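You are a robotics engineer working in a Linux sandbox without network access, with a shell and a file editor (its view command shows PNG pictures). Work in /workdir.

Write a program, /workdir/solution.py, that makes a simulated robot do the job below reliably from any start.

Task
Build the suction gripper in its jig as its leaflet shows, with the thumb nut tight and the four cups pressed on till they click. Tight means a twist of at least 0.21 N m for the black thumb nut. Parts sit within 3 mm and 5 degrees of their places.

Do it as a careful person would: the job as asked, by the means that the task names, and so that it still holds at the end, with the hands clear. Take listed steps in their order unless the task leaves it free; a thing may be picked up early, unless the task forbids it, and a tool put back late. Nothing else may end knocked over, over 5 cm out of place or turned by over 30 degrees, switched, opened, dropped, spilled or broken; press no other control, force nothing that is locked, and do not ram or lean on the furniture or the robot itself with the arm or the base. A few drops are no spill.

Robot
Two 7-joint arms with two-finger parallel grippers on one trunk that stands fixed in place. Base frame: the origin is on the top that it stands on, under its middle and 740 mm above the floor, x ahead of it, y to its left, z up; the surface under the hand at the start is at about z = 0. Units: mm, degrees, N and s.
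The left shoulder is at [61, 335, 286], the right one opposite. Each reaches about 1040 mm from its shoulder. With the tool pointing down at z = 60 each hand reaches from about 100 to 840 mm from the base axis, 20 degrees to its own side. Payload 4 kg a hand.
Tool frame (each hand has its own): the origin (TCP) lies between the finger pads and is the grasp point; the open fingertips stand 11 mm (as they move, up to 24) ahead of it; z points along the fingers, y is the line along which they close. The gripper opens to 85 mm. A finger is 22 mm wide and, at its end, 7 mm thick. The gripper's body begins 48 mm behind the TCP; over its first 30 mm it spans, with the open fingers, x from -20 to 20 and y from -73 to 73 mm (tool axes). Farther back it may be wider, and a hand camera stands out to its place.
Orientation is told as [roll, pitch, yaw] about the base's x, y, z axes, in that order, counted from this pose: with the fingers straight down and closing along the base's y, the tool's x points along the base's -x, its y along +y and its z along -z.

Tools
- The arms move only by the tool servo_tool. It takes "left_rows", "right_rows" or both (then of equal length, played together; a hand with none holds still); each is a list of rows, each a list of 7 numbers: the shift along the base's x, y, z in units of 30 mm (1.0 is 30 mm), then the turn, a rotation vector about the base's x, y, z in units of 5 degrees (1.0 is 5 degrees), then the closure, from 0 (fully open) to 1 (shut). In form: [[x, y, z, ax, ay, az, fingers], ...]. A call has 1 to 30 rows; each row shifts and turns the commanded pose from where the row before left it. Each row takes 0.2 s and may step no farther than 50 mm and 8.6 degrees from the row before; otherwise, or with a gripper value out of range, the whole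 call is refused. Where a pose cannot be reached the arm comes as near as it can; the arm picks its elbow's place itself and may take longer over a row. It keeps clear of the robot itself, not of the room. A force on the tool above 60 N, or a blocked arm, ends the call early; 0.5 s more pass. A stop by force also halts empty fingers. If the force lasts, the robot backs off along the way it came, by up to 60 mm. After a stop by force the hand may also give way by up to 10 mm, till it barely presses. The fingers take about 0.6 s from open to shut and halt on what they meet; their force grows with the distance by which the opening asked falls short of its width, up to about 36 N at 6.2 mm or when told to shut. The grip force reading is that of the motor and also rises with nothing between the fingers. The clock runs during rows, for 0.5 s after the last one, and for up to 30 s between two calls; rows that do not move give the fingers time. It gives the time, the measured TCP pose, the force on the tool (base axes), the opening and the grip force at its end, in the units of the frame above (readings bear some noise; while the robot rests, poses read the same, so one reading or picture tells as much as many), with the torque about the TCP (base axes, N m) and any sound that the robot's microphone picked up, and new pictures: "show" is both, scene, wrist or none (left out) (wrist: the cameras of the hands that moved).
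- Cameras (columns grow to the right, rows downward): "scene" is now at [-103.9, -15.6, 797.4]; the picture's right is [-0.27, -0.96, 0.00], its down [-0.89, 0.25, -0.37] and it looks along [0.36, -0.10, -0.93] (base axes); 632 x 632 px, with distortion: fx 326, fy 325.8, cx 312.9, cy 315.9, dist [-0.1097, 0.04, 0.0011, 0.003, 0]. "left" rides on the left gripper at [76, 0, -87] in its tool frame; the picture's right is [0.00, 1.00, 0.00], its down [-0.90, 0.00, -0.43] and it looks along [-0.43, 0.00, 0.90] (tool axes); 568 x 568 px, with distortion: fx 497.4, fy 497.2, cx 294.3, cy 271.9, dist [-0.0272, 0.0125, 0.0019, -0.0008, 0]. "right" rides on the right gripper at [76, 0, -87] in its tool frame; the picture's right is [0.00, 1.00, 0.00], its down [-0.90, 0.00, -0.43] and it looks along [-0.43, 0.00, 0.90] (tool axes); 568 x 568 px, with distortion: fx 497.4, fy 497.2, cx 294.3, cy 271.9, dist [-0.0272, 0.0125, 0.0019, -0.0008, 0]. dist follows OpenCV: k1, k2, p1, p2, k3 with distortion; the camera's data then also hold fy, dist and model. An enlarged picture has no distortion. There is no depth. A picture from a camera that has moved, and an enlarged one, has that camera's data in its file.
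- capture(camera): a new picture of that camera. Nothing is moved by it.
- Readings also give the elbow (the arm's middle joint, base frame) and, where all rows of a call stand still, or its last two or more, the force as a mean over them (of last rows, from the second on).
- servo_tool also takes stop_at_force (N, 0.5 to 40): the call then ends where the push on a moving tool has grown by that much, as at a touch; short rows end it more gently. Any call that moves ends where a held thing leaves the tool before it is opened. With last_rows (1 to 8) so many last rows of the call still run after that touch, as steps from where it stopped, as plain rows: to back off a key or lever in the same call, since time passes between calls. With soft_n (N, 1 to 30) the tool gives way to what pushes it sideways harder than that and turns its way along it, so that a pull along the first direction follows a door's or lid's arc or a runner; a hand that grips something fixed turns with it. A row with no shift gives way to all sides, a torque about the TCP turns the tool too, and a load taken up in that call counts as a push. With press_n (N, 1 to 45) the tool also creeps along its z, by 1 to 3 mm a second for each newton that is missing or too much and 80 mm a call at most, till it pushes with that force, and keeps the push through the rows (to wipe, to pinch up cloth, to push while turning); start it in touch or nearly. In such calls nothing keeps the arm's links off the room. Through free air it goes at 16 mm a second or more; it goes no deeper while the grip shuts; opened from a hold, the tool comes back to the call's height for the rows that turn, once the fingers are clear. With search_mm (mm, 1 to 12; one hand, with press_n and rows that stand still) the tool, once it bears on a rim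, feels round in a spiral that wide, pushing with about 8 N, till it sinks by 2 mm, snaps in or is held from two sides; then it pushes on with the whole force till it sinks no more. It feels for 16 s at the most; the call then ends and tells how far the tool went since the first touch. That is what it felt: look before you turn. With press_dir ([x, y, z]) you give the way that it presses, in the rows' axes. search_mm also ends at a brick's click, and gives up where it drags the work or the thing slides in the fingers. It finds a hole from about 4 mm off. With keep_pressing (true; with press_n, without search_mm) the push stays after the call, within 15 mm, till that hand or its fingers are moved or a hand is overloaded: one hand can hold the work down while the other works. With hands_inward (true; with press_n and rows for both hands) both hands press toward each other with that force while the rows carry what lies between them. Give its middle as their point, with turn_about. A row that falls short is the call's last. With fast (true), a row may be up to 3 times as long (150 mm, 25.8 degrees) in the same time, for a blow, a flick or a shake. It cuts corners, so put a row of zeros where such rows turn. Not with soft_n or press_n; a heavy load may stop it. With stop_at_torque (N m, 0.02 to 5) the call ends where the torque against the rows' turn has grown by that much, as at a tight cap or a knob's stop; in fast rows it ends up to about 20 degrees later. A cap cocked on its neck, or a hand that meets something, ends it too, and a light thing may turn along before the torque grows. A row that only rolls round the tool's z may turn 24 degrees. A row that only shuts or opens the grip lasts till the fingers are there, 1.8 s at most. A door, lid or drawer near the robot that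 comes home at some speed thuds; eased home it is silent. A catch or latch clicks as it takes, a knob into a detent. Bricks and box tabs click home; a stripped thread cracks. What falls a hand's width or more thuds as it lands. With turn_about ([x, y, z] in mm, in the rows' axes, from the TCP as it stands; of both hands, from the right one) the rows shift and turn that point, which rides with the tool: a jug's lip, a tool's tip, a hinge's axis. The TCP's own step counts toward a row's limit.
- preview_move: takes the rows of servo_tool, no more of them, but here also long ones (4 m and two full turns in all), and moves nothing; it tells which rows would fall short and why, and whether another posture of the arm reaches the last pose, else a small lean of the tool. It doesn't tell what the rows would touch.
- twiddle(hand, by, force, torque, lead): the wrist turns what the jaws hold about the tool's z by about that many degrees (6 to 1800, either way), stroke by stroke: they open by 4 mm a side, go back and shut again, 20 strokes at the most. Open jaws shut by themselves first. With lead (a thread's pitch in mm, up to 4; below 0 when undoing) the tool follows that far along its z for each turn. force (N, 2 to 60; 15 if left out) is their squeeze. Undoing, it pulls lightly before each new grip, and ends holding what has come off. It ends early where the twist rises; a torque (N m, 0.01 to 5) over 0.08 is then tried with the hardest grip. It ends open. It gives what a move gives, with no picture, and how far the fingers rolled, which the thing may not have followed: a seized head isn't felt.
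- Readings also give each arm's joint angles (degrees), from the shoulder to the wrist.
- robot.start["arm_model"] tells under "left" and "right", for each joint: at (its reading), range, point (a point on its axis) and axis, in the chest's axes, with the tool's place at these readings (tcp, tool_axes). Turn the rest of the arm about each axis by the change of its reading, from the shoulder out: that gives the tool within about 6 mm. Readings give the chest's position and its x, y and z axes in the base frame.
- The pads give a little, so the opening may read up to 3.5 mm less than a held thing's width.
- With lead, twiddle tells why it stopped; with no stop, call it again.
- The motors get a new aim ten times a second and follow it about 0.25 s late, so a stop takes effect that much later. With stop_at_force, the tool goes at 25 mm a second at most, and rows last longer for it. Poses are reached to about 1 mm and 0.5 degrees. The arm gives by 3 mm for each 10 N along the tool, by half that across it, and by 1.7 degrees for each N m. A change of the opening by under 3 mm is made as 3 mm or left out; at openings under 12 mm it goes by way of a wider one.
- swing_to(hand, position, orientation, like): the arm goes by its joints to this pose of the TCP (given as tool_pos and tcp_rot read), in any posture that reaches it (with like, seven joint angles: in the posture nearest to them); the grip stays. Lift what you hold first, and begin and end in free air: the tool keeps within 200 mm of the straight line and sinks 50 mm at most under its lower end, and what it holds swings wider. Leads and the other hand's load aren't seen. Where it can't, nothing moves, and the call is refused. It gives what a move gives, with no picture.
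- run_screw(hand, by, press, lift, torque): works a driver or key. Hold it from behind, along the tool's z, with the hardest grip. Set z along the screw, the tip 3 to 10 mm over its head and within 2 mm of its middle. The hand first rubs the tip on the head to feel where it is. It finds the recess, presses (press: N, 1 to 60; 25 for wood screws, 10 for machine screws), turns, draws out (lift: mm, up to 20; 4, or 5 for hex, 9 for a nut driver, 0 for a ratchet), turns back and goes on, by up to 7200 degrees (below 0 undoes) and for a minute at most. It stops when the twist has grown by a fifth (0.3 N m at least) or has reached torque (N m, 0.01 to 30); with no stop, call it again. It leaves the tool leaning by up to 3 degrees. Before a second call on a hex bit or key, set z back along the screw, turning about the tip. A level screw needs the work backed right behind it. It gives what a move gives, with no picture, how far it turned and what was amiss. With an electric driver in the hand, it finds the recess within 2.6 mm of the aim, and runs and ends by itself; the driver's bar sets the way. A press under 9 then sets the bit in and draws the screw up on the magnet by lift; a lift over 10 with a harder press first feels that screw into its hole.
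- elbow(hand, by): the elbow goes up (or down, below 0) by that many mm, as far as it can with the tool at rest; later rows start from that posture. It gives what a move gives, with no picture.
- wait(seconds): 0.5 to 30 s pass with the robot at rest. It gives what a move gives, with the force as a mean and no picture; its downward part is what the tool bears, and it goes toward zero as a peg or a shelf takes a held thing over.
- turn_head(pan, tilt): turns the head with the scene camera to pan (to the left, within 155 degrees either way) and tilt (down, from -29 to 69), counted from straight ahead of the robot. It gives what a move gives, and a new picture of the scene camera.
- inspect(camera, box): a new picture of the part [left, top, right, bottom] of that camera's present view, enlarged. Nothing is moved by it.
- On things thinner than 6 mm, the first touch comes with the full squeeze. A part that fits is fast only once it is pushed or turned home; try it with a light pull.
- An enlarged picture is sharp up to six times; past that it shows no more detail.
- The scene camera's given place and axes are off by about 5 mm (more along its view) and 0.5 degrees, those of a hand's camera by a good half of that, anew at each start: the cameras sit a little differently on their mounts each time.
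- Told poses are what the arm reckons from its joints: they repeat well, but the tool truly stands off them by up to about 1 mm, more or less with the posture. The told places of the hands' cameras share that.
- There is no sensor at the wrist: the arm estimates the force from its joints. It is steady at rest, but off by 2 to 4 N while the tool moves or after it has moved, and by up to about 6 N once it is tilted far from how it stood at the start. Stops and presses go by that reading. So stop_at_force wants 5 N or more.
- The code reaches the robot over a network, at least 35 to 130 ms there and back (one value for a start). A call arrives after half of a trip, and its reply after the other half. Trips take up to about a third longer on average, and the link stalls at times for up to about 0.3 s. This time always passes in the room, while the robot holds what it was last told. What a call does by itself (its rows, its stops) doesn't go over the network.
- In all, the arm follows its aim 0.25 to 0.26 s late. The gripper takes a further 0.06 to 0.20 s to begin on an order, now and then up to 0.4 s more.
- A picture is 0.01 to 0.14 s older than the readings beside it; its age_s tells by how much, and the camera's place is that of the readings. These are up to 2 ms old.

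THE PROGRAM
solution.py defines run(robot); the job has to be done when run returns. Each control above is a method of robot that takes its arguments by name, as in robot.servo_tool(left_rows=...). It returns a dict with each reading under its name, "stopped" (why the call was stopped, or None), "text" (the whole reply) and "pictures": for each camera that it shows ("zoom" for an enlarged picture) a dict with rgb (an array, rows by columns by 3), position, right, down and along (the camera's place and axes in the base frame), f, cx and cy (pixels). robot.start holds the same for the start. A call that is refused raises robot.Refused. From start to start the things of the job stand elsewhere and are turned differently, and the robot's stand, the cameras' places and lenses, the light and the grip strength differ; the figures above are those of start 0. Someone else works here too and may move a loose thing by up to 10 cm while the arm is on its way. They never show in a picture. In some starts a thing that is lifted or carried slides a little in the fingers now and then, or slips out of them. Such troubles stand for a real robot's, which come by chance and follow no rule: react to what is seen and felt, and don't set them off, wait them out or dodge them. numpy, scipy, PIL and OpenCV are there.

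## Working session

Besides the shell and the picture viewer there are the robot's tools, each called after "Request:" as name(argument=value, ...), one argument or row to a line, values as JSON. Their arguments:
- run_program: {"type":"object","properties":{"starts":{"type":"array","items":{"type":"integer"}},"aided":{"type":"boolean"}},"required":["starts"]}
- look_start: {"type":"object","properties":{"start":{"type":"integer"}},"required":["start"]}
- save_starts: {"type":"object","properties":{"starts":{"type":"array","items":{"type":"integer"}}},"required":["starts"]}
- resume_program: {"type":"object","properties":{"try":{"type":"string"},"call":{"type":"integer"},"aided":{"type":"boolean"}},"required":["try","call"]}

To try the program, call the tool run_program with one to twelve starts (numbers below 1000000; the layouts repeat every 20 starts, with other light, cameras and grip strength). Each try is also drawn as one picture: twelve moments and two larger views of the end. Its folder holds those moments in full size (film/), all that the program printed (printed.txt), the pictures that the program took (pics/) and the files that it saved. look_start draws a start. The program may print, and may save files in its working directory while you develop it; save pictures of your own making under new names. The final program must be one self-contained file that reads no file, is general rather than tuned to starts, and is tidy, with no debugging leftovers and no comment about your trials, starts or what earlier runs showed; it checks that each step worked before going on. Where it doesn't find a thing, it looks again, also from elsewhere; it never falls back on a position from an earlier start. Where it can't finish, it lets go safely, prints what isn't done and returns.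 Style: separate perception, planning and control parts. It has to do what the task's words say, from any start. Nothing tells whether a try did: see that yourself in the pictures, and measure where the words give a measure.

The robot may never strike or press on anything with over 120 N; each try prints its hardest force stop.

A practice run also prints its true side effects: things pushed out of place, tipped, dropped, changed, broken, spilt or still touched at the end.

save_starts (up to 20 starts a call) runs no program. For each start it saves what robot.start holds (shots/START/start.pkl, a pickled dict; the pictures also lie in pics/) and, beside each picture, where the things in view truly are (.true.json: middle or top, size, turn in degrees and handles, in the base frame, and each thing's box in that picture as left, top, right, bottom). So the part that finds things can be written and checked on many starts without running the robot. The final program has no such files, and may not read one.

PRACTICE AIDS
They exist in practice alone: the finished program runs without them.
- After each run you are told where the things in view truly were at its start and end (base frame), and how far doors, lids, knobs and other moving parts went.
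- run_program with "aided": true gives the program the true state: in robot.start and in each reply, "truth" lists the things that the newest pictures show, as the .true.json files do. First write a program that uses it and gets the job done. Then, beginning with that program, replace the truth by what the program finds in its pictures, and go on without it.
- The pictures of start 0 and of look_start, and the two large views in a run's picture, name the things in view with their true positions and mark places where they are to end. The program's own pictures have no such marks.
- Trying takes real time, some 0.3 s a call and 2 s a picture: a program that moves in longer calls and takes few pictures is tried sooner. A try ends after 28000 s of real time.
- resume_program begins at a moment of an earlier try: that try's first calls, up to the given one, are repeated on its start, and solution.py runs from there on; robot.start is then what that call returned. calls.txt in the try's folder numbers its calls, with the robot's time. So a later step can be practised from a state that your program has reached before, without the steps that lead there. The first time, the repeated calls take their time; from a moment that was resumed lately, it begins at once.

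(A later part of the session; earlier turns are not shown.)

```bash
cd /workdir; cat src/40_arm.py; cat dev/shim.py; cat build.sh
```

```text
# =============================================================================
# Control
# =============================================================================

class Trouble(Exception):
    """Something went otherwise than planned."""


class Link:
    """The robot with its latest readings; it keeps a click that it hears in mind."""

    def __init__(self, robot):
        self.robot, self.readings, self.heard_click = robot, dict(robot.start), False

    def call(self, control, **arguments):
        try:
            reply = getattr(self.robot, control)(**arguments)
        except self.robot.Refused as refusal:
            raise Trouble(f"{control} was refused: {refusal}") from refusal
        self.readings.update(reply)
        self.heard_click |= any(sound in str(reply.get("heard")) for sound in ("snap", "click"))
        return reply

    def picture(self, camera, box):
        return self.call("inspect", camera=camera, box=[int(side) for side in box])["pictures"]["zoom"]


def rows_between(start, poses, closure):
    """The rows that lead through the poses."""
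    rows = []
    for before, after in zip([start] + poses, poses):
        step, rotation = after[:3, 3] - before[:3, 3], rotation_vector(after @ inv(before))
        count = int(max(norm(step) / 48, norm(rotation) / 8.4)) + 1
        rows += [[*map(float, step / 30 / count), *map(float, rotation / 5 / count), closure]] * count
    return rows


def straight(start, goal, stride):
    """Evenly spaced poses on the line to a goal."""
    step, rotation = goal[:3, 3] - start[:3, 3], rotation_vector(goal @ inv(start))
    count = int(norm(step) / stride) + 1
    poses = [turn(*(rotation * k / count)) @ start for k in range(1, count + 1)]
    for k, pose in enumerate(poses, 1):
        pose[:3, 3] = start[:3, 3] + step * k / count
    return poses


class Arm:
    """One arm with its gripper and its camera."""

    FULL_OPENING, EMPTY = 85.0, 7.0
    TOUCH = 7.0

    def __init__(self, link, hand):
        self.link, self.hand = link, hand
        joints = link.readings["arm_model"][hand]["point"]
        self.reach = Reach(np.add(link.readings["chest position"], (*joints[0][:2], joints[1][2])))
        self.rest = tool_pose(self.reach.shoulder + (270, self.reach.side * 250, 85), self.reach.side * 90)
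        self.picture_size = link.readings["pictures"][hand]["rgb"].shape[1::-1]
        self.closure = 0.0
        self.correction = None
        self.parked = False
        self.holds = False
        self.lose_aim()

    def reading(self, name):
        return self.link.readings[f"{self.hand}_{name}"]

    @property
    def pose(self):
        pose = shift(*self.reading("tool_pos"))
        pose[:3, :3] = Rotation.from_euler("xyz", self.reading("tcp_rot"), degrees=True).as_matrix()
        return pose @ TOOL_DOWN

    @property
    def width(self):
        return self.reading("grip_width")

    @property
    def posture(self):
        return np.array(self.reading("joint angles"))

    def bulk(self):
        """Bodies that enclose the arm from its foot to its elbow."""
        shoulder, corners = self.reach.shoulder, grid((-1, 1), (-0.4, 0.4), (-0.4, 0.4))
        ball = JOINT_RADIUS * np.vstack([np.roll(corners, count, 1) for count in range(3)])
        return [column_points(*shoulder[:2], POST_RADIUS + 5, 0.0, shoulder[2]),
                np.vstack([ball + shoulder, ball + self.reading("elbow")])]

    def lose_aim(self):
        """Takes the measured pose for the commanded one, after a move that the robot steered."""
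        self.aim, self.aim_checks = self.pose, 1

    def check_aim(self):
        """Draws the reckoned commanded pose towards the mean of where the tool comes to rest."""
        self.aim_checks += 1
        share, error = max(1 / self.aim_checks, 0.15), inv(self.aim) @ self.pose
        self.aim = self.aim @ twist(share * np.r_[error[:3, 3], rotation_vector(error)])

    def order(self, control, **arguments):
        """Gives an order that moves the arm, and checks that its load is still there."""
        self.parked = False
        reply = self.link.call(control, **arguments)
        if self.holds and (self.width < self.EMPTY or "left the tool" in (reply["stopped"] or "")):
            self.holds = False
            self.lose_aim()
            raise Trouble(f"the part has slipped out of the {self.hand} hand")
        return reply

    def play(self, poses, still=0, **options):
        """Goes through the poses and then stands still for some rows; gives the last reply."""
        rows = rows_between(self.aim, poses, self.closure) + [[0.0] * 6 + [self.closure]] * still
        for first in range(0, len(rows), 30):
            reply = self.order("servo_tool", **{f"{self.hand}_rows": rows[first:first + 30]}, **options)
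            if reply["stopped"] or "press_n" in options:
                self.lose_aim()
                return reply
        if poses:
            self.aim = poses[-1]
        return reply

    def check_arrival(self, reply, goal):
        miss = inv(self.pose) @ goal
        if reply["stopped"] or norm(miss[:3, 3]) > 5 or norm(rotation_vector(miss)) > 3:
            self.lose_aim()
            raise Trouble(f"the {self.hand} arm didn't get to its aim: {reply['stopped'] or 'it fell short'}")

    def follow(self, poses):
        """Goes through free air and checks that it got there."""
        goal, was_unsure = poses[-1], self.aim_checks == 1
        reply = self.play(poses, still=2)
        if was_unsure and not reply["stopped"] and 2.5 < norm((self.pose - goal)[:3, 3]) < 15:
            self.lose_aim()
            reply = self.play([goal], still=2)
        self.check_arrival(reply, goal)
        self.check_aim()

    def swing_to(self, tool, posture):
        orientation = Rotation.from_matrix((tool @ TOOL_DOWN)[:3, :3]).as_euler("xyz", degrees=True)
        reply = self.order("swing_to", hand=self.hand, position=tool[:3, 3].tolist(),
                           orientation=orientation.tolist(), like=posture.tolist())
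        self.check_arrival(reply, tool)
        self.lose_aim()

    def travel(self, route):
        if route.postures is None:
            self.follow(route.poses)
        else:
            self.play([], still=1)
            for tool, posture in zip(route.poses, route.postures):
                self.swing_to(tool, posture)

    def glide_to(self, goal):
        self.follow(self.reach.glide(self.aim, goal, self.posture[6]))

    def go_straight(self, goal, stride=25.0):
        self.follow(straight(self.aim, goal, stride))

    def feel_down(self, depth, stride=3.0, force=TOUCH):
        """Goes gently down; tells whether a touch stopped it."""
        start, checks = self.aim, self.aim_checks
        reply = self.play(straight(start, raised(start, -depth), stride), still=1, stop_at_force=force)
        if reply["stopped"] and norm((self.pose - start)[:2, 3]) < 2.5:
            self.aim, self.aim_checks = raised(start, (self.pose - start)[2, 3]), min(checks, 3)
        return bool(reply["stopped"])

    def ease_off(self):
        """Takes back a push that no stop has ended."""
        depth = (self.pose - self.aim)[2, 3]
        if depth > 1.0:
            self.play(straight(self.aim, raised(self.aim, depth), 5.0), still=1)

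    def rise_to(self, height):
        """Goes straight up to at least this height, also from a touch."""
        for _ in range(3):
            goal = raised(self.aim, max(height, self.pose[2, 3]) - self.aim[2, 3])
            reply = self.play(straight(self.aim, goal, 15.0), still=2)
            if norm((self.pose - goal)[:3, 3]) > 1.5:
                self.lose_aim()
            if not reply["stopped"]:
                return
        raise Trouble(f"the {self.hand} arm can't rise")

    def feel_round(self):
        """Feels for the opening under a part that bears on a rim, and pushes it in."""
        self.play([], still=5, press_n=15.0, press_dir=[0.0, 0.0, -1.0], search_mm=2.5)

    def twiddle(self, angle, lead, torque):
        """Turns a nut; tells how far, and whether it was the twist that ended it."""
        reply = self.link.call("twiddle", hand=self.hand, by=angle, lead=lead, torque=torque)
        self.lose_aim()
        self.set_opening(self.width)
        return reply.get("fingers rolled", 0.0), "twist" in (reply["stopped"] or "")

    def set_opening(self, opening):
        """The opening for the rows that follow."""
        self.closure = float(np.clip(1 - opening / self.FULL_OPENING, 0, 1))

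    def open_to(self, opening):
        self.holds = False
        self.set_opening(opening)
        self.play([], still=3)

    def shut(self):
        self.open_to(0.0)
        self.holds = self.width > self.EMPTY

    def park(self):
        """Goes from free air to the rest pose, out of the way of the other arm and the head camera."""
        if not self.parked:
            self.glide_to(self.rest)
            if abs(self.posture[2]) > 25:
                self.swing_to(self.rest, self.reach.posture(self.rest))
            self.parked = True

    def look(self):
        """A picture from the hand's camera, with the fingers masked."""
        picture = self.link.picture(self.hand, (0, 0, *self.picture_size))
        view = View.of(picture, np.eye(4) if self.correction is None else self.correction)
        return view.hiding([grid(*box.T) for box in hand_boxes(self.width)[3:]], self.pose)


# ---------------- development shim ----------------
import pickle as _pk, time as _tm, builtins as _bi, traceback as _tb
_log=None; _n=[0]; _truth={}
def print(*a):
    _log.write('## '+' '.join(str(x) for x in a)+'\n'); _log.flush()
def _r(x,n=1): return np.round(np.array(x,float),n).tolist()
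_call0=Link.call
def _call(self,control,**k):
    r=_call0(self,control,**k); _n[0]+=1
    h='left' if 'left_rows' in k else 'right' if 'right_rows' in k else k.get('hand')
    s=f"{_n[0]:3d} t{self.readings['time_s']:.0f} {control[:7]}"
    if control=='preview_move': s+=' '+r['text'][:250].replace('\n',' ')
    elif h:
        o={a:b for a,b in k.items() if 'rows' not in a and a not in('hand','position','orientation')}
        if 'like' in o: o['like']=[round(x) for x in o['like'][2:]]
        if h+'_rows' in k: s+=f" n{len(k[h+'_rows'])} d{_r(np.sum(k[h+'_rows'],0)[:3]*30)}"
        s+=f" {h[0]} {o or ''} p{r[h+'_tool_pos']} r{r[h+'_tcp_rot']} F{r[h+'_contact_force']} w{r[h+'_grip_width']} g{r[h+'_grip_force']:.0f} j{[round(j) for j in r[h+'_joint angles']][2:]} e{round(r[h+'_elbow'][2])}"
        known=('left joints','right joints','left_','right_','time_s','chest','head pan','truth','pictures')
        extra=[l for l in r['text'].split('\n') if l.strip() and not l.startswith(known)]
        if r['stopped'] or extra: s+=f" T{r[h+'_torque']} STOP={r['stopped']} | "+' / '.join(l for l in extra if l!=r['stopped'])[:400]
    else: s+=' '+str(k.get('camera',''))
    _log.write(s+'\n'); _log.flush()
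    return r
Link.call=_call
_V=[]
def _note(tag,**k): _V.append(dict(tag=tag,n=_n[0],**k))
def _vw(v): return dict(n=getattr(v,'_n',_n[0]),pose=v.pose,f=v.focal,c=v.centre,hidden=np.packbits(v.hidden))
def _th(t): return t and (t.kind.name,t.pose,t.score)
_lk0=Arm.look
def _lk(self):
    v=_lk0(self); v._n=_n[0]; _truth['now']=self.link.readings.get('truth',[]); return v
Arm.look=_lk
_NM={'hub':'hub','cup holder':'holder','long blue arm':'blue arm','short black arm':'black arm','clamp disc':'disc','thumb nut':'nut','suction cup':'suction cup'}
def _true(kind,place,far=40):
    c=[t for t in _truth.get('now',[]) if t['name'].endswith(_NM[kind.name]) and norm(place-t['centre'])<far]
    return min(c,key=lambda t:norm(place-t['centre'])) if c else None
def _vs(T,R=np.eye(3),far=40):
    t=_true(T.kind,T.middle,far)
    return f" TRUE d{_r(R@(t['centre']-T.middle))} tilt {t['tilt']}" if t else ''
_fh0=fitted_in_hand
def fitted_in_hand(view,tool,load,opening):
    L=_fh0(view,tool,load,opening); T=L.moved(tool)
    print(f"HELD {T.kind.name} s{L.score:.2f} moved{_r(L.middle-load.middle)} {_r(rotation_vector(L.pose@inv(load.pose)))} tilt {tilt(T.pose):.1f}"+_vs(T,tool[:3,:3].T))
    _note('held',views=[_vw(view)],tool=tool,load=_th(load),opening=opening,out=_th(T),truth=_true(T.kind,T.middle)); return L
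fitted_in_hand.__doc__=''
_fa0=found_again
def found_again(view,thing,others,radius):
    t=_fa0(view,thing,others,radius)
    print('AGAIN',thing.kind.name,(f"s{t.score:.2f} moved{_r(t.middle-thing.middle)}"+_vs(t)) if t else 'GONE'+_vs(thing,far=150))
    _note('again',views=[_vw(view)],thing=_th(thing),known=[_th(o) for o in others],radius=radius,out=_th(t),truth=_true(thing.kind,thing.middle)); return t
_gr0=guesses_round
def guesses_round(view,kind,place,known):
    t0=_tm.process_time(); g=_gr0(view,kind,place,known); t=_true(kind,place,110)
    print('GUESS',kind.name,'at',_r(place,0),[(*np.rint(x.middle[:2]).astype(int).tolist(),round(tilt(x.pose)),round(float(x.score),2)) for x in g[:4]],'TRUE',t and (_r(t['centre'],0),t['tilt']),f'cpu{_tm.process_time()-t0:.0f}')
    _note('guess',views=[_vw(view)],kind=kind.name,place=place,known=[_th(o) for o in known],out=_th(g[0]) if g else None,truth=_truth.get('now')); _truth['place']=place; return g
_lo0=located
def located(views,guesses,known):
    t0=_tm.process_time(); t=_lo0(views,guesses,known)
    print('LOCATED',guesses[0].kind.name,(f"s{t.score:.2f} {_r(t.middle)} tilt {tilt(t.pose):.0f} bottom {t.bottom:.1f}"+_vs(t)) if t else 'NONE',f'cpu{_tm.process_time()-t0:.0f}')
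    _note('located',views=[_vw(v) for v in views],kind=guesses[0].kind.name,place=_truth['place'],known=[_th(o) for o in known],out=_th(t),truth=_truth.get('now')); return t
_ip0=is_in_place
def is_in_place(views,expected,others):
    ok=_ip0(views,expected,others); s=refined([v.among(others) for v in views],expected,(1.5,1.5,2.,2.,2.,2.))
    print('PLACE' if ok else 'DOUBT',expected.kind.name,len(views),f"s{s.score:.2f} d{_r(s.middle-expected.middle)} tilt {tilt(s.pose):.1f}",_vs(expected))
    _note('place',views=[_vw(v) for v in views],thing=_th(expected),known=[_th(o) for o in others],out=_th(s)); return ok
_ml0=Job.measure_load
def _ml(self):
    j=_ml0(self); _truth['jig']=f"jig {_r((j.pose-self.bench.jig.pose)[:3,3])} s{j.score:.2f}"; return j
Job.measure_load=_ml
_cb0=Job.calibrate
def _cb(self):
    _cb0(self); c=self.arm.correction; print('CAL',_r(c[:3,3]),_r(rotation_vector(c),2),_r(self.bench.jig.pose[:2,3]),round(heading(self.bench.jig.pose),2),round(self.bench.jig.score,2))
Job.calibrate=_cb
_lu0=Job.line_up
def _lu(self,*a):
    _truth['tool']=t=_lu0(self,*a); print('LINED',_truth['jig']); return t
Job.line_up=_lu
_fd0=Arm.feel_down
def _fd(self,*a,**k):
    r=_fd0(self,*a,**k)
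    if 'tool' in _truth and norm((self.pose-_truth['tool'])[:2,3])<8: print('GAP',round((self.pose-_truth['tool'])[2,3],1))
    return r
Arm.feel_down=_fd
_fr0=Arm.feel_round
def _fr(self): _fr0(self); print('SEARCH GAP',_r((self.pose-_truth['tool'])[:3,3]))
Arm.feel_round=_fr
_sv0=Job.survey
def _sv(self):
    _sv0(self); b=self.bench; print('SURVEY',[(t.kind.name[-4:],*np.rint(t.middle[:2]).astype(int).tolist(),round(float(t.score),2)) for t in b.loose],'MISSING' if len(b.loose)<len(b.to_do) else '')
    _pk.dump(dict(clutter=b.clutter,loose=[_th(t) for t in b.loose],jig=b.jig.pose,done=[STEPS.index(s) for s in b.done],cor={h:a.correction for h,a in self.arms.items()},head=self.head_offset),open(f'survey{_n[0]}.pkl','wb'))
Job.survey=_sv
_tk0=Job.take
def _tk(self,plan):
    _truth.pop('tool',None); t=plan.thing; pit=lambda T:round(math.degrees(math.asin(np.clip(-T[2,0],-1,1))))
    print('TAKE',t.kind.name,_r(t.middle,0),'tilt',round(tilt(t.pose)),plan.hand,'open',plan.opening-plan.grip.width,'touch',round(contact(plan.load,plan.grip)),'pitch',pit(plan.grasp),'seat' if plan.step else f"TO {_r(plan.goal[:2,3],0)} tilt {tilt(plan.goal):.0f} pitch {pit(plan.goal@inv(plan.load.pose))}")
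    _tk0(self,plan)
Job.take=_tk
_rt0=Bench.route
def _rt(self,*a):
    r=_rt0(self,*a)
    if r[1]<8: print('TIGHT route',round(r[1],1))
    return r
Bench.route=_rt
_run0=run
def run(robot):
    global _log
    _log=open('log.txt','w'); t0=_tm.process_time()
    try: _run0(robot)
    except Exception: print(_tb.format_exc()); _bi.print(_tb.format_exc()[-400:])
    finally:
        print('cpu',round(_tm.process_time()-t0)); _pk.dump(_V,open('fits.pkl','wb'))
#!/bin/sh
cd /workdir; cat src/*.py > solution.py; [ "$1" = final ] || cat dev/shim.py $1 >> solution.py; python3 -c "import solution" && wc -l solution.py; rm -rf __pycache__
```

```bash
cd /workdir; cat src/50_job.py
```

```text
# =============================================================================
# The job
# =============================================================================

HEAD_POSES = ((0, 62), (12, 66), (-12, 58))     # pan and tilt; the next is tried while the jig isn't found
SURVEY_STRIPS = ((-500, 150), (-130, 520))
CALIBRATION_POSES = ((125, 190.0), (45, 115.0), (-35, 190.0), (-115, 115.0))   # roll and height
SAFE_HEIGHT = 120.0     # of the TCP, with the fingers clear of all parts
SEAT_TOLERANCE = 1.8
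NUT_PITCH = 1.25
NUT_TORQUES = (0.34,) * 7 + (0.29,) * 3 + (0.26,) * 2   # N m; the lower ones are for fingers that slip
CUP_PUSHES = (25.0, 32.0, 40.0)
MOVES_PER_STEP = 14
SWEEP_STAGGERS = (0.0, 65.0)    # of the searches of the whole bench that may fail
MISHAPS = (Trouble, ValueError, cv2.error)      # the last two where nothing can be fitted to a picture


class Job:
    def __init__(self, robot):
        self.link = Link(robot)
        self.arms = {hand: Arm(self.link, hand) for hand in ("left", "right")}
        self.bench = Bench([arm.reach.shoulder for arm in self.arms.values()])
        self.arm = self.arms["left"]
        self.plan = None            # of the part that is in the working hand
        self.head_poses = cycle(HEAD_POSES)
        self.head_pose, self.head_offset = None, None
        self.vain_sweeps = 0

    def planner(self, but=None):
        return Planner(self.bench, {hand: arm.reach for hand, arm in self.arms.items()}, self.arm.hand, but)

    # ---- moving about ----

    def travel(self, goal, opening=None, least_gap=0.0):
        """Takes the working hand to a pose above the parts."""
        arm, load = self.arm, self.plan and self.plan.load
        route, gap = self.bench.route(arm.reach, arm.aim, arm.posture, goal, opening or arm.width, load)
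        if gap <= least_gap:
            raise Trouble(f"the {arm.hand} arm has no clear way")
        if opening:
            arm.set_opening(opening)
        arm.travel(route)

    def centre(self):
        """Takes the working hand upright over the jig, by the roomiest way that there is."""
        arm = self.arm
        if not arm.parked and self.bench.jig is not None:
            self.travel(self.bench.over_jig(arm.reach, arm.posture[6]), least_gap=-math.inf)

    def withdraw(self):
        self.centre()
        self.arm.park()

    def engage(self, hand):
        """Makes this arm the working one."""
        arm = self.arms[hand]
        if arm is not self.arm:
            self.withdraw()
            self.arm = arm
        if arm.parked:
            arm.glide_to(self.bench.over_jig(arm.reach, 125))

    # ---- knowing where things are ----

    def calibrate(self):
        """Finds how the working hand's camera sits, and with it the jig's true place."""
        arm, bench, views = self.arm, self.bench, []
        arm.correction = np.eye(4)
        for roll, height in CALIBRATION_POSES:
            arm.glide_to(bench.over_jig(arm.reach, roll, height))
            views.append(arm.look().without(bench.seated))
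        rough = found_near(views[2], JIG, [bench.jig.pose @ turn(z=yaw) for yaw in (-2, 0, 2)], 25)
        arm.correction, jig = camera_correction(views, rough)
        if jig.score < 0.4:
            raise Trouble(f"the {arm.hand} hand's camera doesn't make out the jig")
        bench.jig = jig

    def head_views(self):
        """Enlarged pictures of the bench from the head, with the arms out of the way."""
        self.withdraw()
        for arm in self.arms.values():
            arm.park()
        pan, nod = self.head_pose
        whole = View.of(self.link.call("turn_head", pan=pan, tilt=nod)["pictures"]["scene"])
        views = []
        for strip in SURVEY_STRIPS:
            pixels = whole.project(grid((20, 600), strip, [0]))
            middle, half = (pixels.min(0) + pixels.max(0)) / 2, np.ptp(pixels, axis=0).max() / 2
            middle = np.clip(middle, half, len(whole.rgb) - half)
            views.append(View.of(self.link.picture("scene", (*(middle - half), *(middle + half)))))
        return views

    def find_jig(self, head_views):
        """Finds the jig, and sets the three cameras right by it."""
        jigs = things_in(head_views, {JIG: 1})
        if not jigs:
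            raise Trouble("the jig isn't to be seen")
        self.bench.jig = jigs[0]
        for hand in self.arms:
            self.engage(hand)
            self.calibrate()
        self.head_offset = shift(*(self.bench.jig.pose - jigs[0].pose)[:3, 3])

    def survey(self):
        """Finds the loose parts and whatever else is on the bench; what has changed is examined closely."""
        is_first = self.head_offset is None
        if is_first:
            self.head_pose = next(self.head_poses)
        bench, views = self.bench, self.head_views()
        robot = [piece for arm in self.arms.values() for piece in arm.bulk()] + MAST_FOOT + [MAST]
        if is_first:
            self.find_jig(views)
        bench.unseen = unseen_in([view.bare(self.head_offset).hiding(robot, np.eye(4)) for view in views])
        views = [view.bare(self.head_offset).without([bench.jig] + bench.seated) for view in views]
        seen = things_in(views, bench.wanted())
        if is_first:
            bench.loose = seen
        for thing in list(bench.loose):
            if not any(is_same(thing, other) for other in seen):
                bench.lose(thing)
        rest = [view.without(bench.loose, 4).hiding(robot, np.eye(4)) for view in views]
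        bench.clutter = np.vstack([clutter_in(view) for view in rest])
        for kind in filter(bench.lacks, bench.wanted()):
            news = [thing.middle for thing in seen
                    if thing.kind is kind and not any(is_same(other, thing) for other in bench.loose)]
            spots = [spot for view in rest for spot in colour_spots(view, kind) if on_bench(spot)]
            self.search(kind, bench.leads(kind, news, spots))
        bench.clutter = np.vstack([clutter_in(view.without(bench.loose, 4)) for view in rest])

    def search(self, kind, places):
        """Examines one place after another till no part of the kind is missing."""
        for place in places:
            try:
                if self.bench.lacks(kind):
                    self.bench.add(self.examine(kind, place))
            except Trouble as trouble:
                print(f"looking for the {kind.name}: {trouble}")
                self.recover()

    def examine(self, kind, place):
        """Looks for a part round a place, from several sides; gives it, however it lies, or None."""
        bench, room = self.bench, self.bench.room()
        tools = {hand: viewpoints(place, arm.reach, room) for hand, arm in self.arms.items()}
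        hand = min(tools, key=lambda hand: (-len(tools[hand]), hand != self.arm.hand))
        if len(tools[hand]) < 2:
            return None
        self.engage(hand)
        views = (self.look_from(tool) for tool in tools[hand])
        first = next(views)
        guesses = guesses_round(first, kind, place, bench.known) + bench.lost_at(kind, place)
        return located([first, *views], guesses, bench.known) if guesses else None

    def look_from(self, tool):
        self.travel(tool, Arm.FULL_OPENING)
        return self.arm.look()

    def see_again(self, thing, play):
        """Updates a loose thing's pose from the hand's camera."""
        others = [other for other in self.bench.known if other is not thing]
        seen = found_again(self.arm.look(), thing, others, play)
        if seen is None:
            self.bench.lose(thing)
            raise Trouble(f"the {thing.kind.name} isn't where it was")
        thing.pose, thing.score = seen.pose, seen.score

    def measure_load(self):
        """Finds how the part sits in the hand; gives the jig as the same picture shows it."""
        arm, bench, plan, view = self.arm, self.bench, self.plan, self.arm.look()
        load = fitted_in_hand(view.bare(), arm.pose, plan.load, arm.width)
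        if load.score < LEAST_IN_HAND:
            raise Trouble(f"the {load.kind.name} isn't in the hand as it should be")
        plan.load = load
        covered = view.without(bench.seated + [load.moved(arm.pose)], 6)
        return refined([covered], bench.jig, (0.8, 0.8, 0.2, 0.0, 0.0, 0.2), 2.0)

    def check_assembly(self):
        """Looks at the parts in the jig, if in doubt from more sides; those not seated count as lost."""
        bench, doubtful = self.bench, self.bench.unsecured
        if doubtful:
            self.engage(self.arm.hand)
            doubtful = bench.out_of_place(doubtful, [self.arm.look()])
        if doubtful:
            views = [self.look_from(bench.over_jig(self.arm.reach, roll, 150.0)) for roll in (-100, 0, 100)]
            doubtful = bench.out_of_place(doubtful, views)
        for step in doubtful:
            bench.done.remove(step)
            bench.lose(bench.at_seat(step))
        return not doubtful

    # ---- taking and setting down ----

    def choose_plan(self, step):
        """The first way that there is to move a part; neighbours are cleared away before a hard grasp."""
        for group, limit in product(self.bench.to_move(step.kind), (EASY_GRASP, math.inf)):
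            for thing in group:
                plan = next(self.planner(thing).ways(thing, step, limit), None)
                if plan is not None:
                    return plan
        raise Trouble(f"no {step.kind.name} is in sight and in reach")

    def take(self, plan):
        self.engage(plan.hand)
        arm, thing, width = self.arm, plan.thing, plan.grip.width
        self.travel(backed_off(plan.grasp), plan.opening)
        self.see_again(thing, 16)
        if self.bench.room(thing).grasp_clearance(plan) <= 0:
            raise Trouble(f"there is no room for the fingers round the {thing.kind.name}")
        arm.follow([backed_off(plan.grasp, height) for height in np.linspace(LOOK_HEIGHT, LAST_STRETCH, 5)])
        self.see_again(thing, 6)
        grasp = plan.grasp
        arm.go_straight(raised(grasp, LAST_STRETCH - 2))
        self.bench.lose(thing)
        if arm.feel_down(LAST_STRETCH - 2, 4.0) and (arm.pose - grasp)[2, 3] > 2:
            raise Trouble(f"the fingers met something on the way down to the {thing.kind.name}")
        arm.shut()
        if not width - (14 if thing.kind is CUP else 4.5) < arm.width < width + 2.5:
            raise Trouble(f"the fingers didn't get the {thing.kind.name}")
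        load = thing.moved(inv(arm.pose))
        plan.load = load.moved(shift(y=-(load.pose @ plan.grip.frame)[1, 3]))
        self.bench.lost.remove(thing)
        self.plan = plan
        rise = max((carrying(arm.aim, plan.load) - arm.aim)[2, 3], LAST_STRETCH)
        arm.follow([backed_off(arm.aim, rise * k / 6) for k in range(1, 7)])
        self.measure_load()

    def carry_over(self, goal):
        """Takes the held part to above a pose; gives the tool's pose with the part in that pose."""
        arm, load = self.arm, self.plan.load
        if load.moved(arm.pose).bottom < CARRY_HEIGHT - 5:
            arm.go_straight(carrying(arm.aim, load), 15)
        self.travel(carrying(goal @ inv(load.pose), load))
        self.measure_load()
        return goal @ inv(self.plan.load.pose)

    def let_go(self):
        """Opens the hand; gives the part as it then lies."""
        arm, load = self.arm, self.plan.load
        arm.ease_off()
        thing = load.moved(arm.pose)
        arm.open_to(max(arm.width, self.plan.grip.width) + RELEASE_BY)
        self.plan = None
        return thing

    def rise_from(self, thing):
        self.arm.rise_to(max(self.arm.pose[2, 3] + 70, thing.top + 50, SAFE_HEIGHT))

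    def set_down(self, goal):
        """Lays the held part on the bench."""
        tool = self.carry_over(goal)
        tool = raised(tool, max(-tip_height(tool, self.arm.width), 0.0))
        self.arm.follow([carrying(tool, self.plan.load)])
        self.arm.go_straight(raised(tool, 15), 15)
        self.arm.feel_down(22, 2.0)
        thing = self.let_go()
        self.bench.loose.append(Thing(thing.kind, goal, 1.0))
        self.rise_from(thing)

    # ---- putting a part in ----

    def line_up(self, step, in_jig):
        """Holds the part right above its place; gives the tool's pose with the part seated."""
        arm = self.arm
        for _ in range(3):
            tool = self.measure_load().pose @ in_jig @ inv(self.plan.load.pose)
            hover = raised(tool, step.entry + HOVER_GAP)
            miss = inv(arm.pose) @ hover
            arm.go_straight(hover)
            if norm(miss[:3, 3]) < 2.0 and norm(rotation_vector(miss)) < 2.0:
                break
        return tool

    def insert(self, step):
        """Lowers the held part into its place."""
        arm, goal = self.arm, self.seat_for(step)
        tool, in_jig = self.carry_over(goal), inv(self.bench.jig.pose) @ goal
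        if self.bench.room().hand_clearance(tool, arm.width) <= 0:
            raise Trouble(f"the {step.kind.name} has slid too far in the hand")
        arm.follow([carrying(tool, self.plan.load)]
                   + straight(carrying(tool, self.plan.load), raised(tool, step.entry + HOVER_GAP), 15))
        for _ in range(3):
            tool = self.line_up(step, in_jig)
            arm.feel_down(step.entry + HOVER_GAP + 3.0, 2.0)
            if (arm.pose - tool)[2, 3] > step.rest + SEAT_TOLERANCE:
                arm.feel_round()
            if (arm.pose - tool)[2, 3] < step.rest + SEAT_TOLERANCE:
                return
            arm.rise_to(tool[2, 3] + step.entry + HOVER_GAP)
        raise Trouble(f"the {step.kind.name} doesn't go into its place")

    def seat_for(self, step):
        goal = next(self.planner().seats(self.plan, step), None)
        if goal is None:
            raise Trouble(f"the {step.kind.name} can't be put in as it is held")
        return goal

    def press_home(self):
        """Presses the held cup down till it clicks."""
        for force in CUP_PUSHES:
            self.arm.feel_down(force / 2 + 8, 1.5, force)
            self.arm.ease_off()
            if self.link.heard_click:
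                return
        raise Trouble("the suction cup doesn't click")

    def tighten(self, step):
        """Takes the nut anew with the tool upright, and turns it down till a further try doesn't turn it."""
        arm, seat = self.arm, self.bench.at_seat(step).pose
        nut = Thing(NUT, flat(*seat[:2, 3], heading(arm.aim), seat[2, 3] + step.rest))
        arm.follow(straight(arm.aim, nut.pose @ inv(held(nut, GRIPS[NUT][0], 0.0).pose), 5.0))
        for torque in NUT_TORQUES:
            rolled, tight = arm.twiddle(1800, NUT_PITCH, torque)
            if tight and rolled < 20:
                return
        raise Trouble("the thumb nut doesn't come tight")

    def assemble(self, step):
        """Puts the held part in."""
        self.link.heard_click = False
        self.insert(step)
        if step.kind is CUP:
            self.press_home()
        self.finish(step, self.let_go())

    def finish(self, step, thing):
        """With the open hand over a part in its place: tightens it if it is the nut, and checks it."""
        if step.kind is NUT:
            self.bench.lose(thing)
            self.tighten(step)
            self.bench.lost.remove(thing)
        self.bench.done.append(step)
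        self.link.heard_click = False
        self.rise_from(thing)
        if not self.check_assembly():
            raise Trouble("a part in the jig isn't seated")

    def take_up_again(self, step, thing):
        """Finishes a step whose part already holds on to the others, and so must not be lifted."""
        self.engage(self.arm.hand)
        self.travel(self.bench.over_jig(self.arm.reach, 0.0, SAFE_HEIGHT), GRIPS[NUT][0].width + RELEASE_BY)
        self.bench.loose.remove(thing)
        self.finish(step, thing)

    # ---- the whole ----

    def advance(self, step):
        """Moves one part: into its place if that can be done, else out of the way or more upright."""
        bench = self.bench
        if not bench.to_move(step.kind):
            self.search(step.kind, bench.sweep(step.kind, SWEEP_STAGGERS[self.vain_sweeps]))
            self.vain_sweeps += not bench.has_loose(step.kind)
        fitted = bench.on_its_pin(step)
        if fitted is not None and (step.kind is NUT or step.kind is CUP and self.link.heard_click):
            self.take_up_again(step, fitted)
        else:
            self.carry_out(self.choose_plan(step))

    def carry_out(self, plan):
        attempt = plan.thing.kind, plan.hand, plan.grasp
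        try:
            self.take(plan)
            if plan.step is None:
                self.set_down(plan.goal)
            else:
                self.assemble(plan.step)
        except Trouble:
            self.bench.failed.append(attempt)
            raise

    def put_away(self):
        """Lays the held part on a free spot, as upright as the grip allows."""
        plan, planner = self.plan, self.planner()
        self.arm.rise_to(carrying(self.arm.pose, plan.load)[2, 3])
        choices = sorted(rests(plan.load.kind, plan.grip), key=turns_to_upright)
        goal = next(chain.from_iterable(planner.places(replace(plan, rest=rest)) for rest in choices), None)
        if goal is None:
            raise Trouble(f"there is no room to set the {plan.load.kind.name} down")
        try:
            self.set_down(goal)
        except Trouble as trouble:
            if self.plan is None or not self.arm.holds:
                raise
            print(f"{trouble}; lowering it where it is")
            self.arm.feel_down(self.arm.pose[2, 3], 4.0)
            self.bench.lose(self.let_go())

    def recover(self):
        """Gets the working hand empty and over the jig."""
        arm = self.arm
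        if self.plan is not None:
            arm.shut()
            if arm.holds:
                self.put_away()
            else:
                self.bench.lose(self.plan.load.moved(arm.pose))
                self.plan = None
        elif arm.holds:
            arm.open_to(arm.width + OPEN_BY[0])
        arm.rise_to(SAFE_HEIGHT)
        self.centre()

    def build(self):
        """Works through the steps, taking stock anew after each trouble."""
        moves, is_sure = Counter(), False
        while self.bench.to_do:
            step = self.bench.to_do[0]
            moves[step] += 1
            if moves[step] > MOVES_PER_STEP or self.vain_sweeps == len(SWEEP_STAGGERS):
                return
            try:
                if not is_sure:
                    self.recover()
                    self.check_assembly()
                    self.survey()
                    is_sure = True
                self.advance(self.bench.to_do[0])
            except MISHAPS as trouble:
                print(f"{step.kind.name}: {trouble}")
                is_sure = False

    def run(self):
        self.build()
        if self.bench.to_do:
            print("not done:", ", ".join(step.kind.name for step in self.bench.to_do))
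        for _ in range(3):
            try:
                self.recover()
                return self.withdraw()
            except MISHAPS as trouble:
                print(f"withdrawing: {trouble}")


def run(robot):
    Job(robot).run()
```

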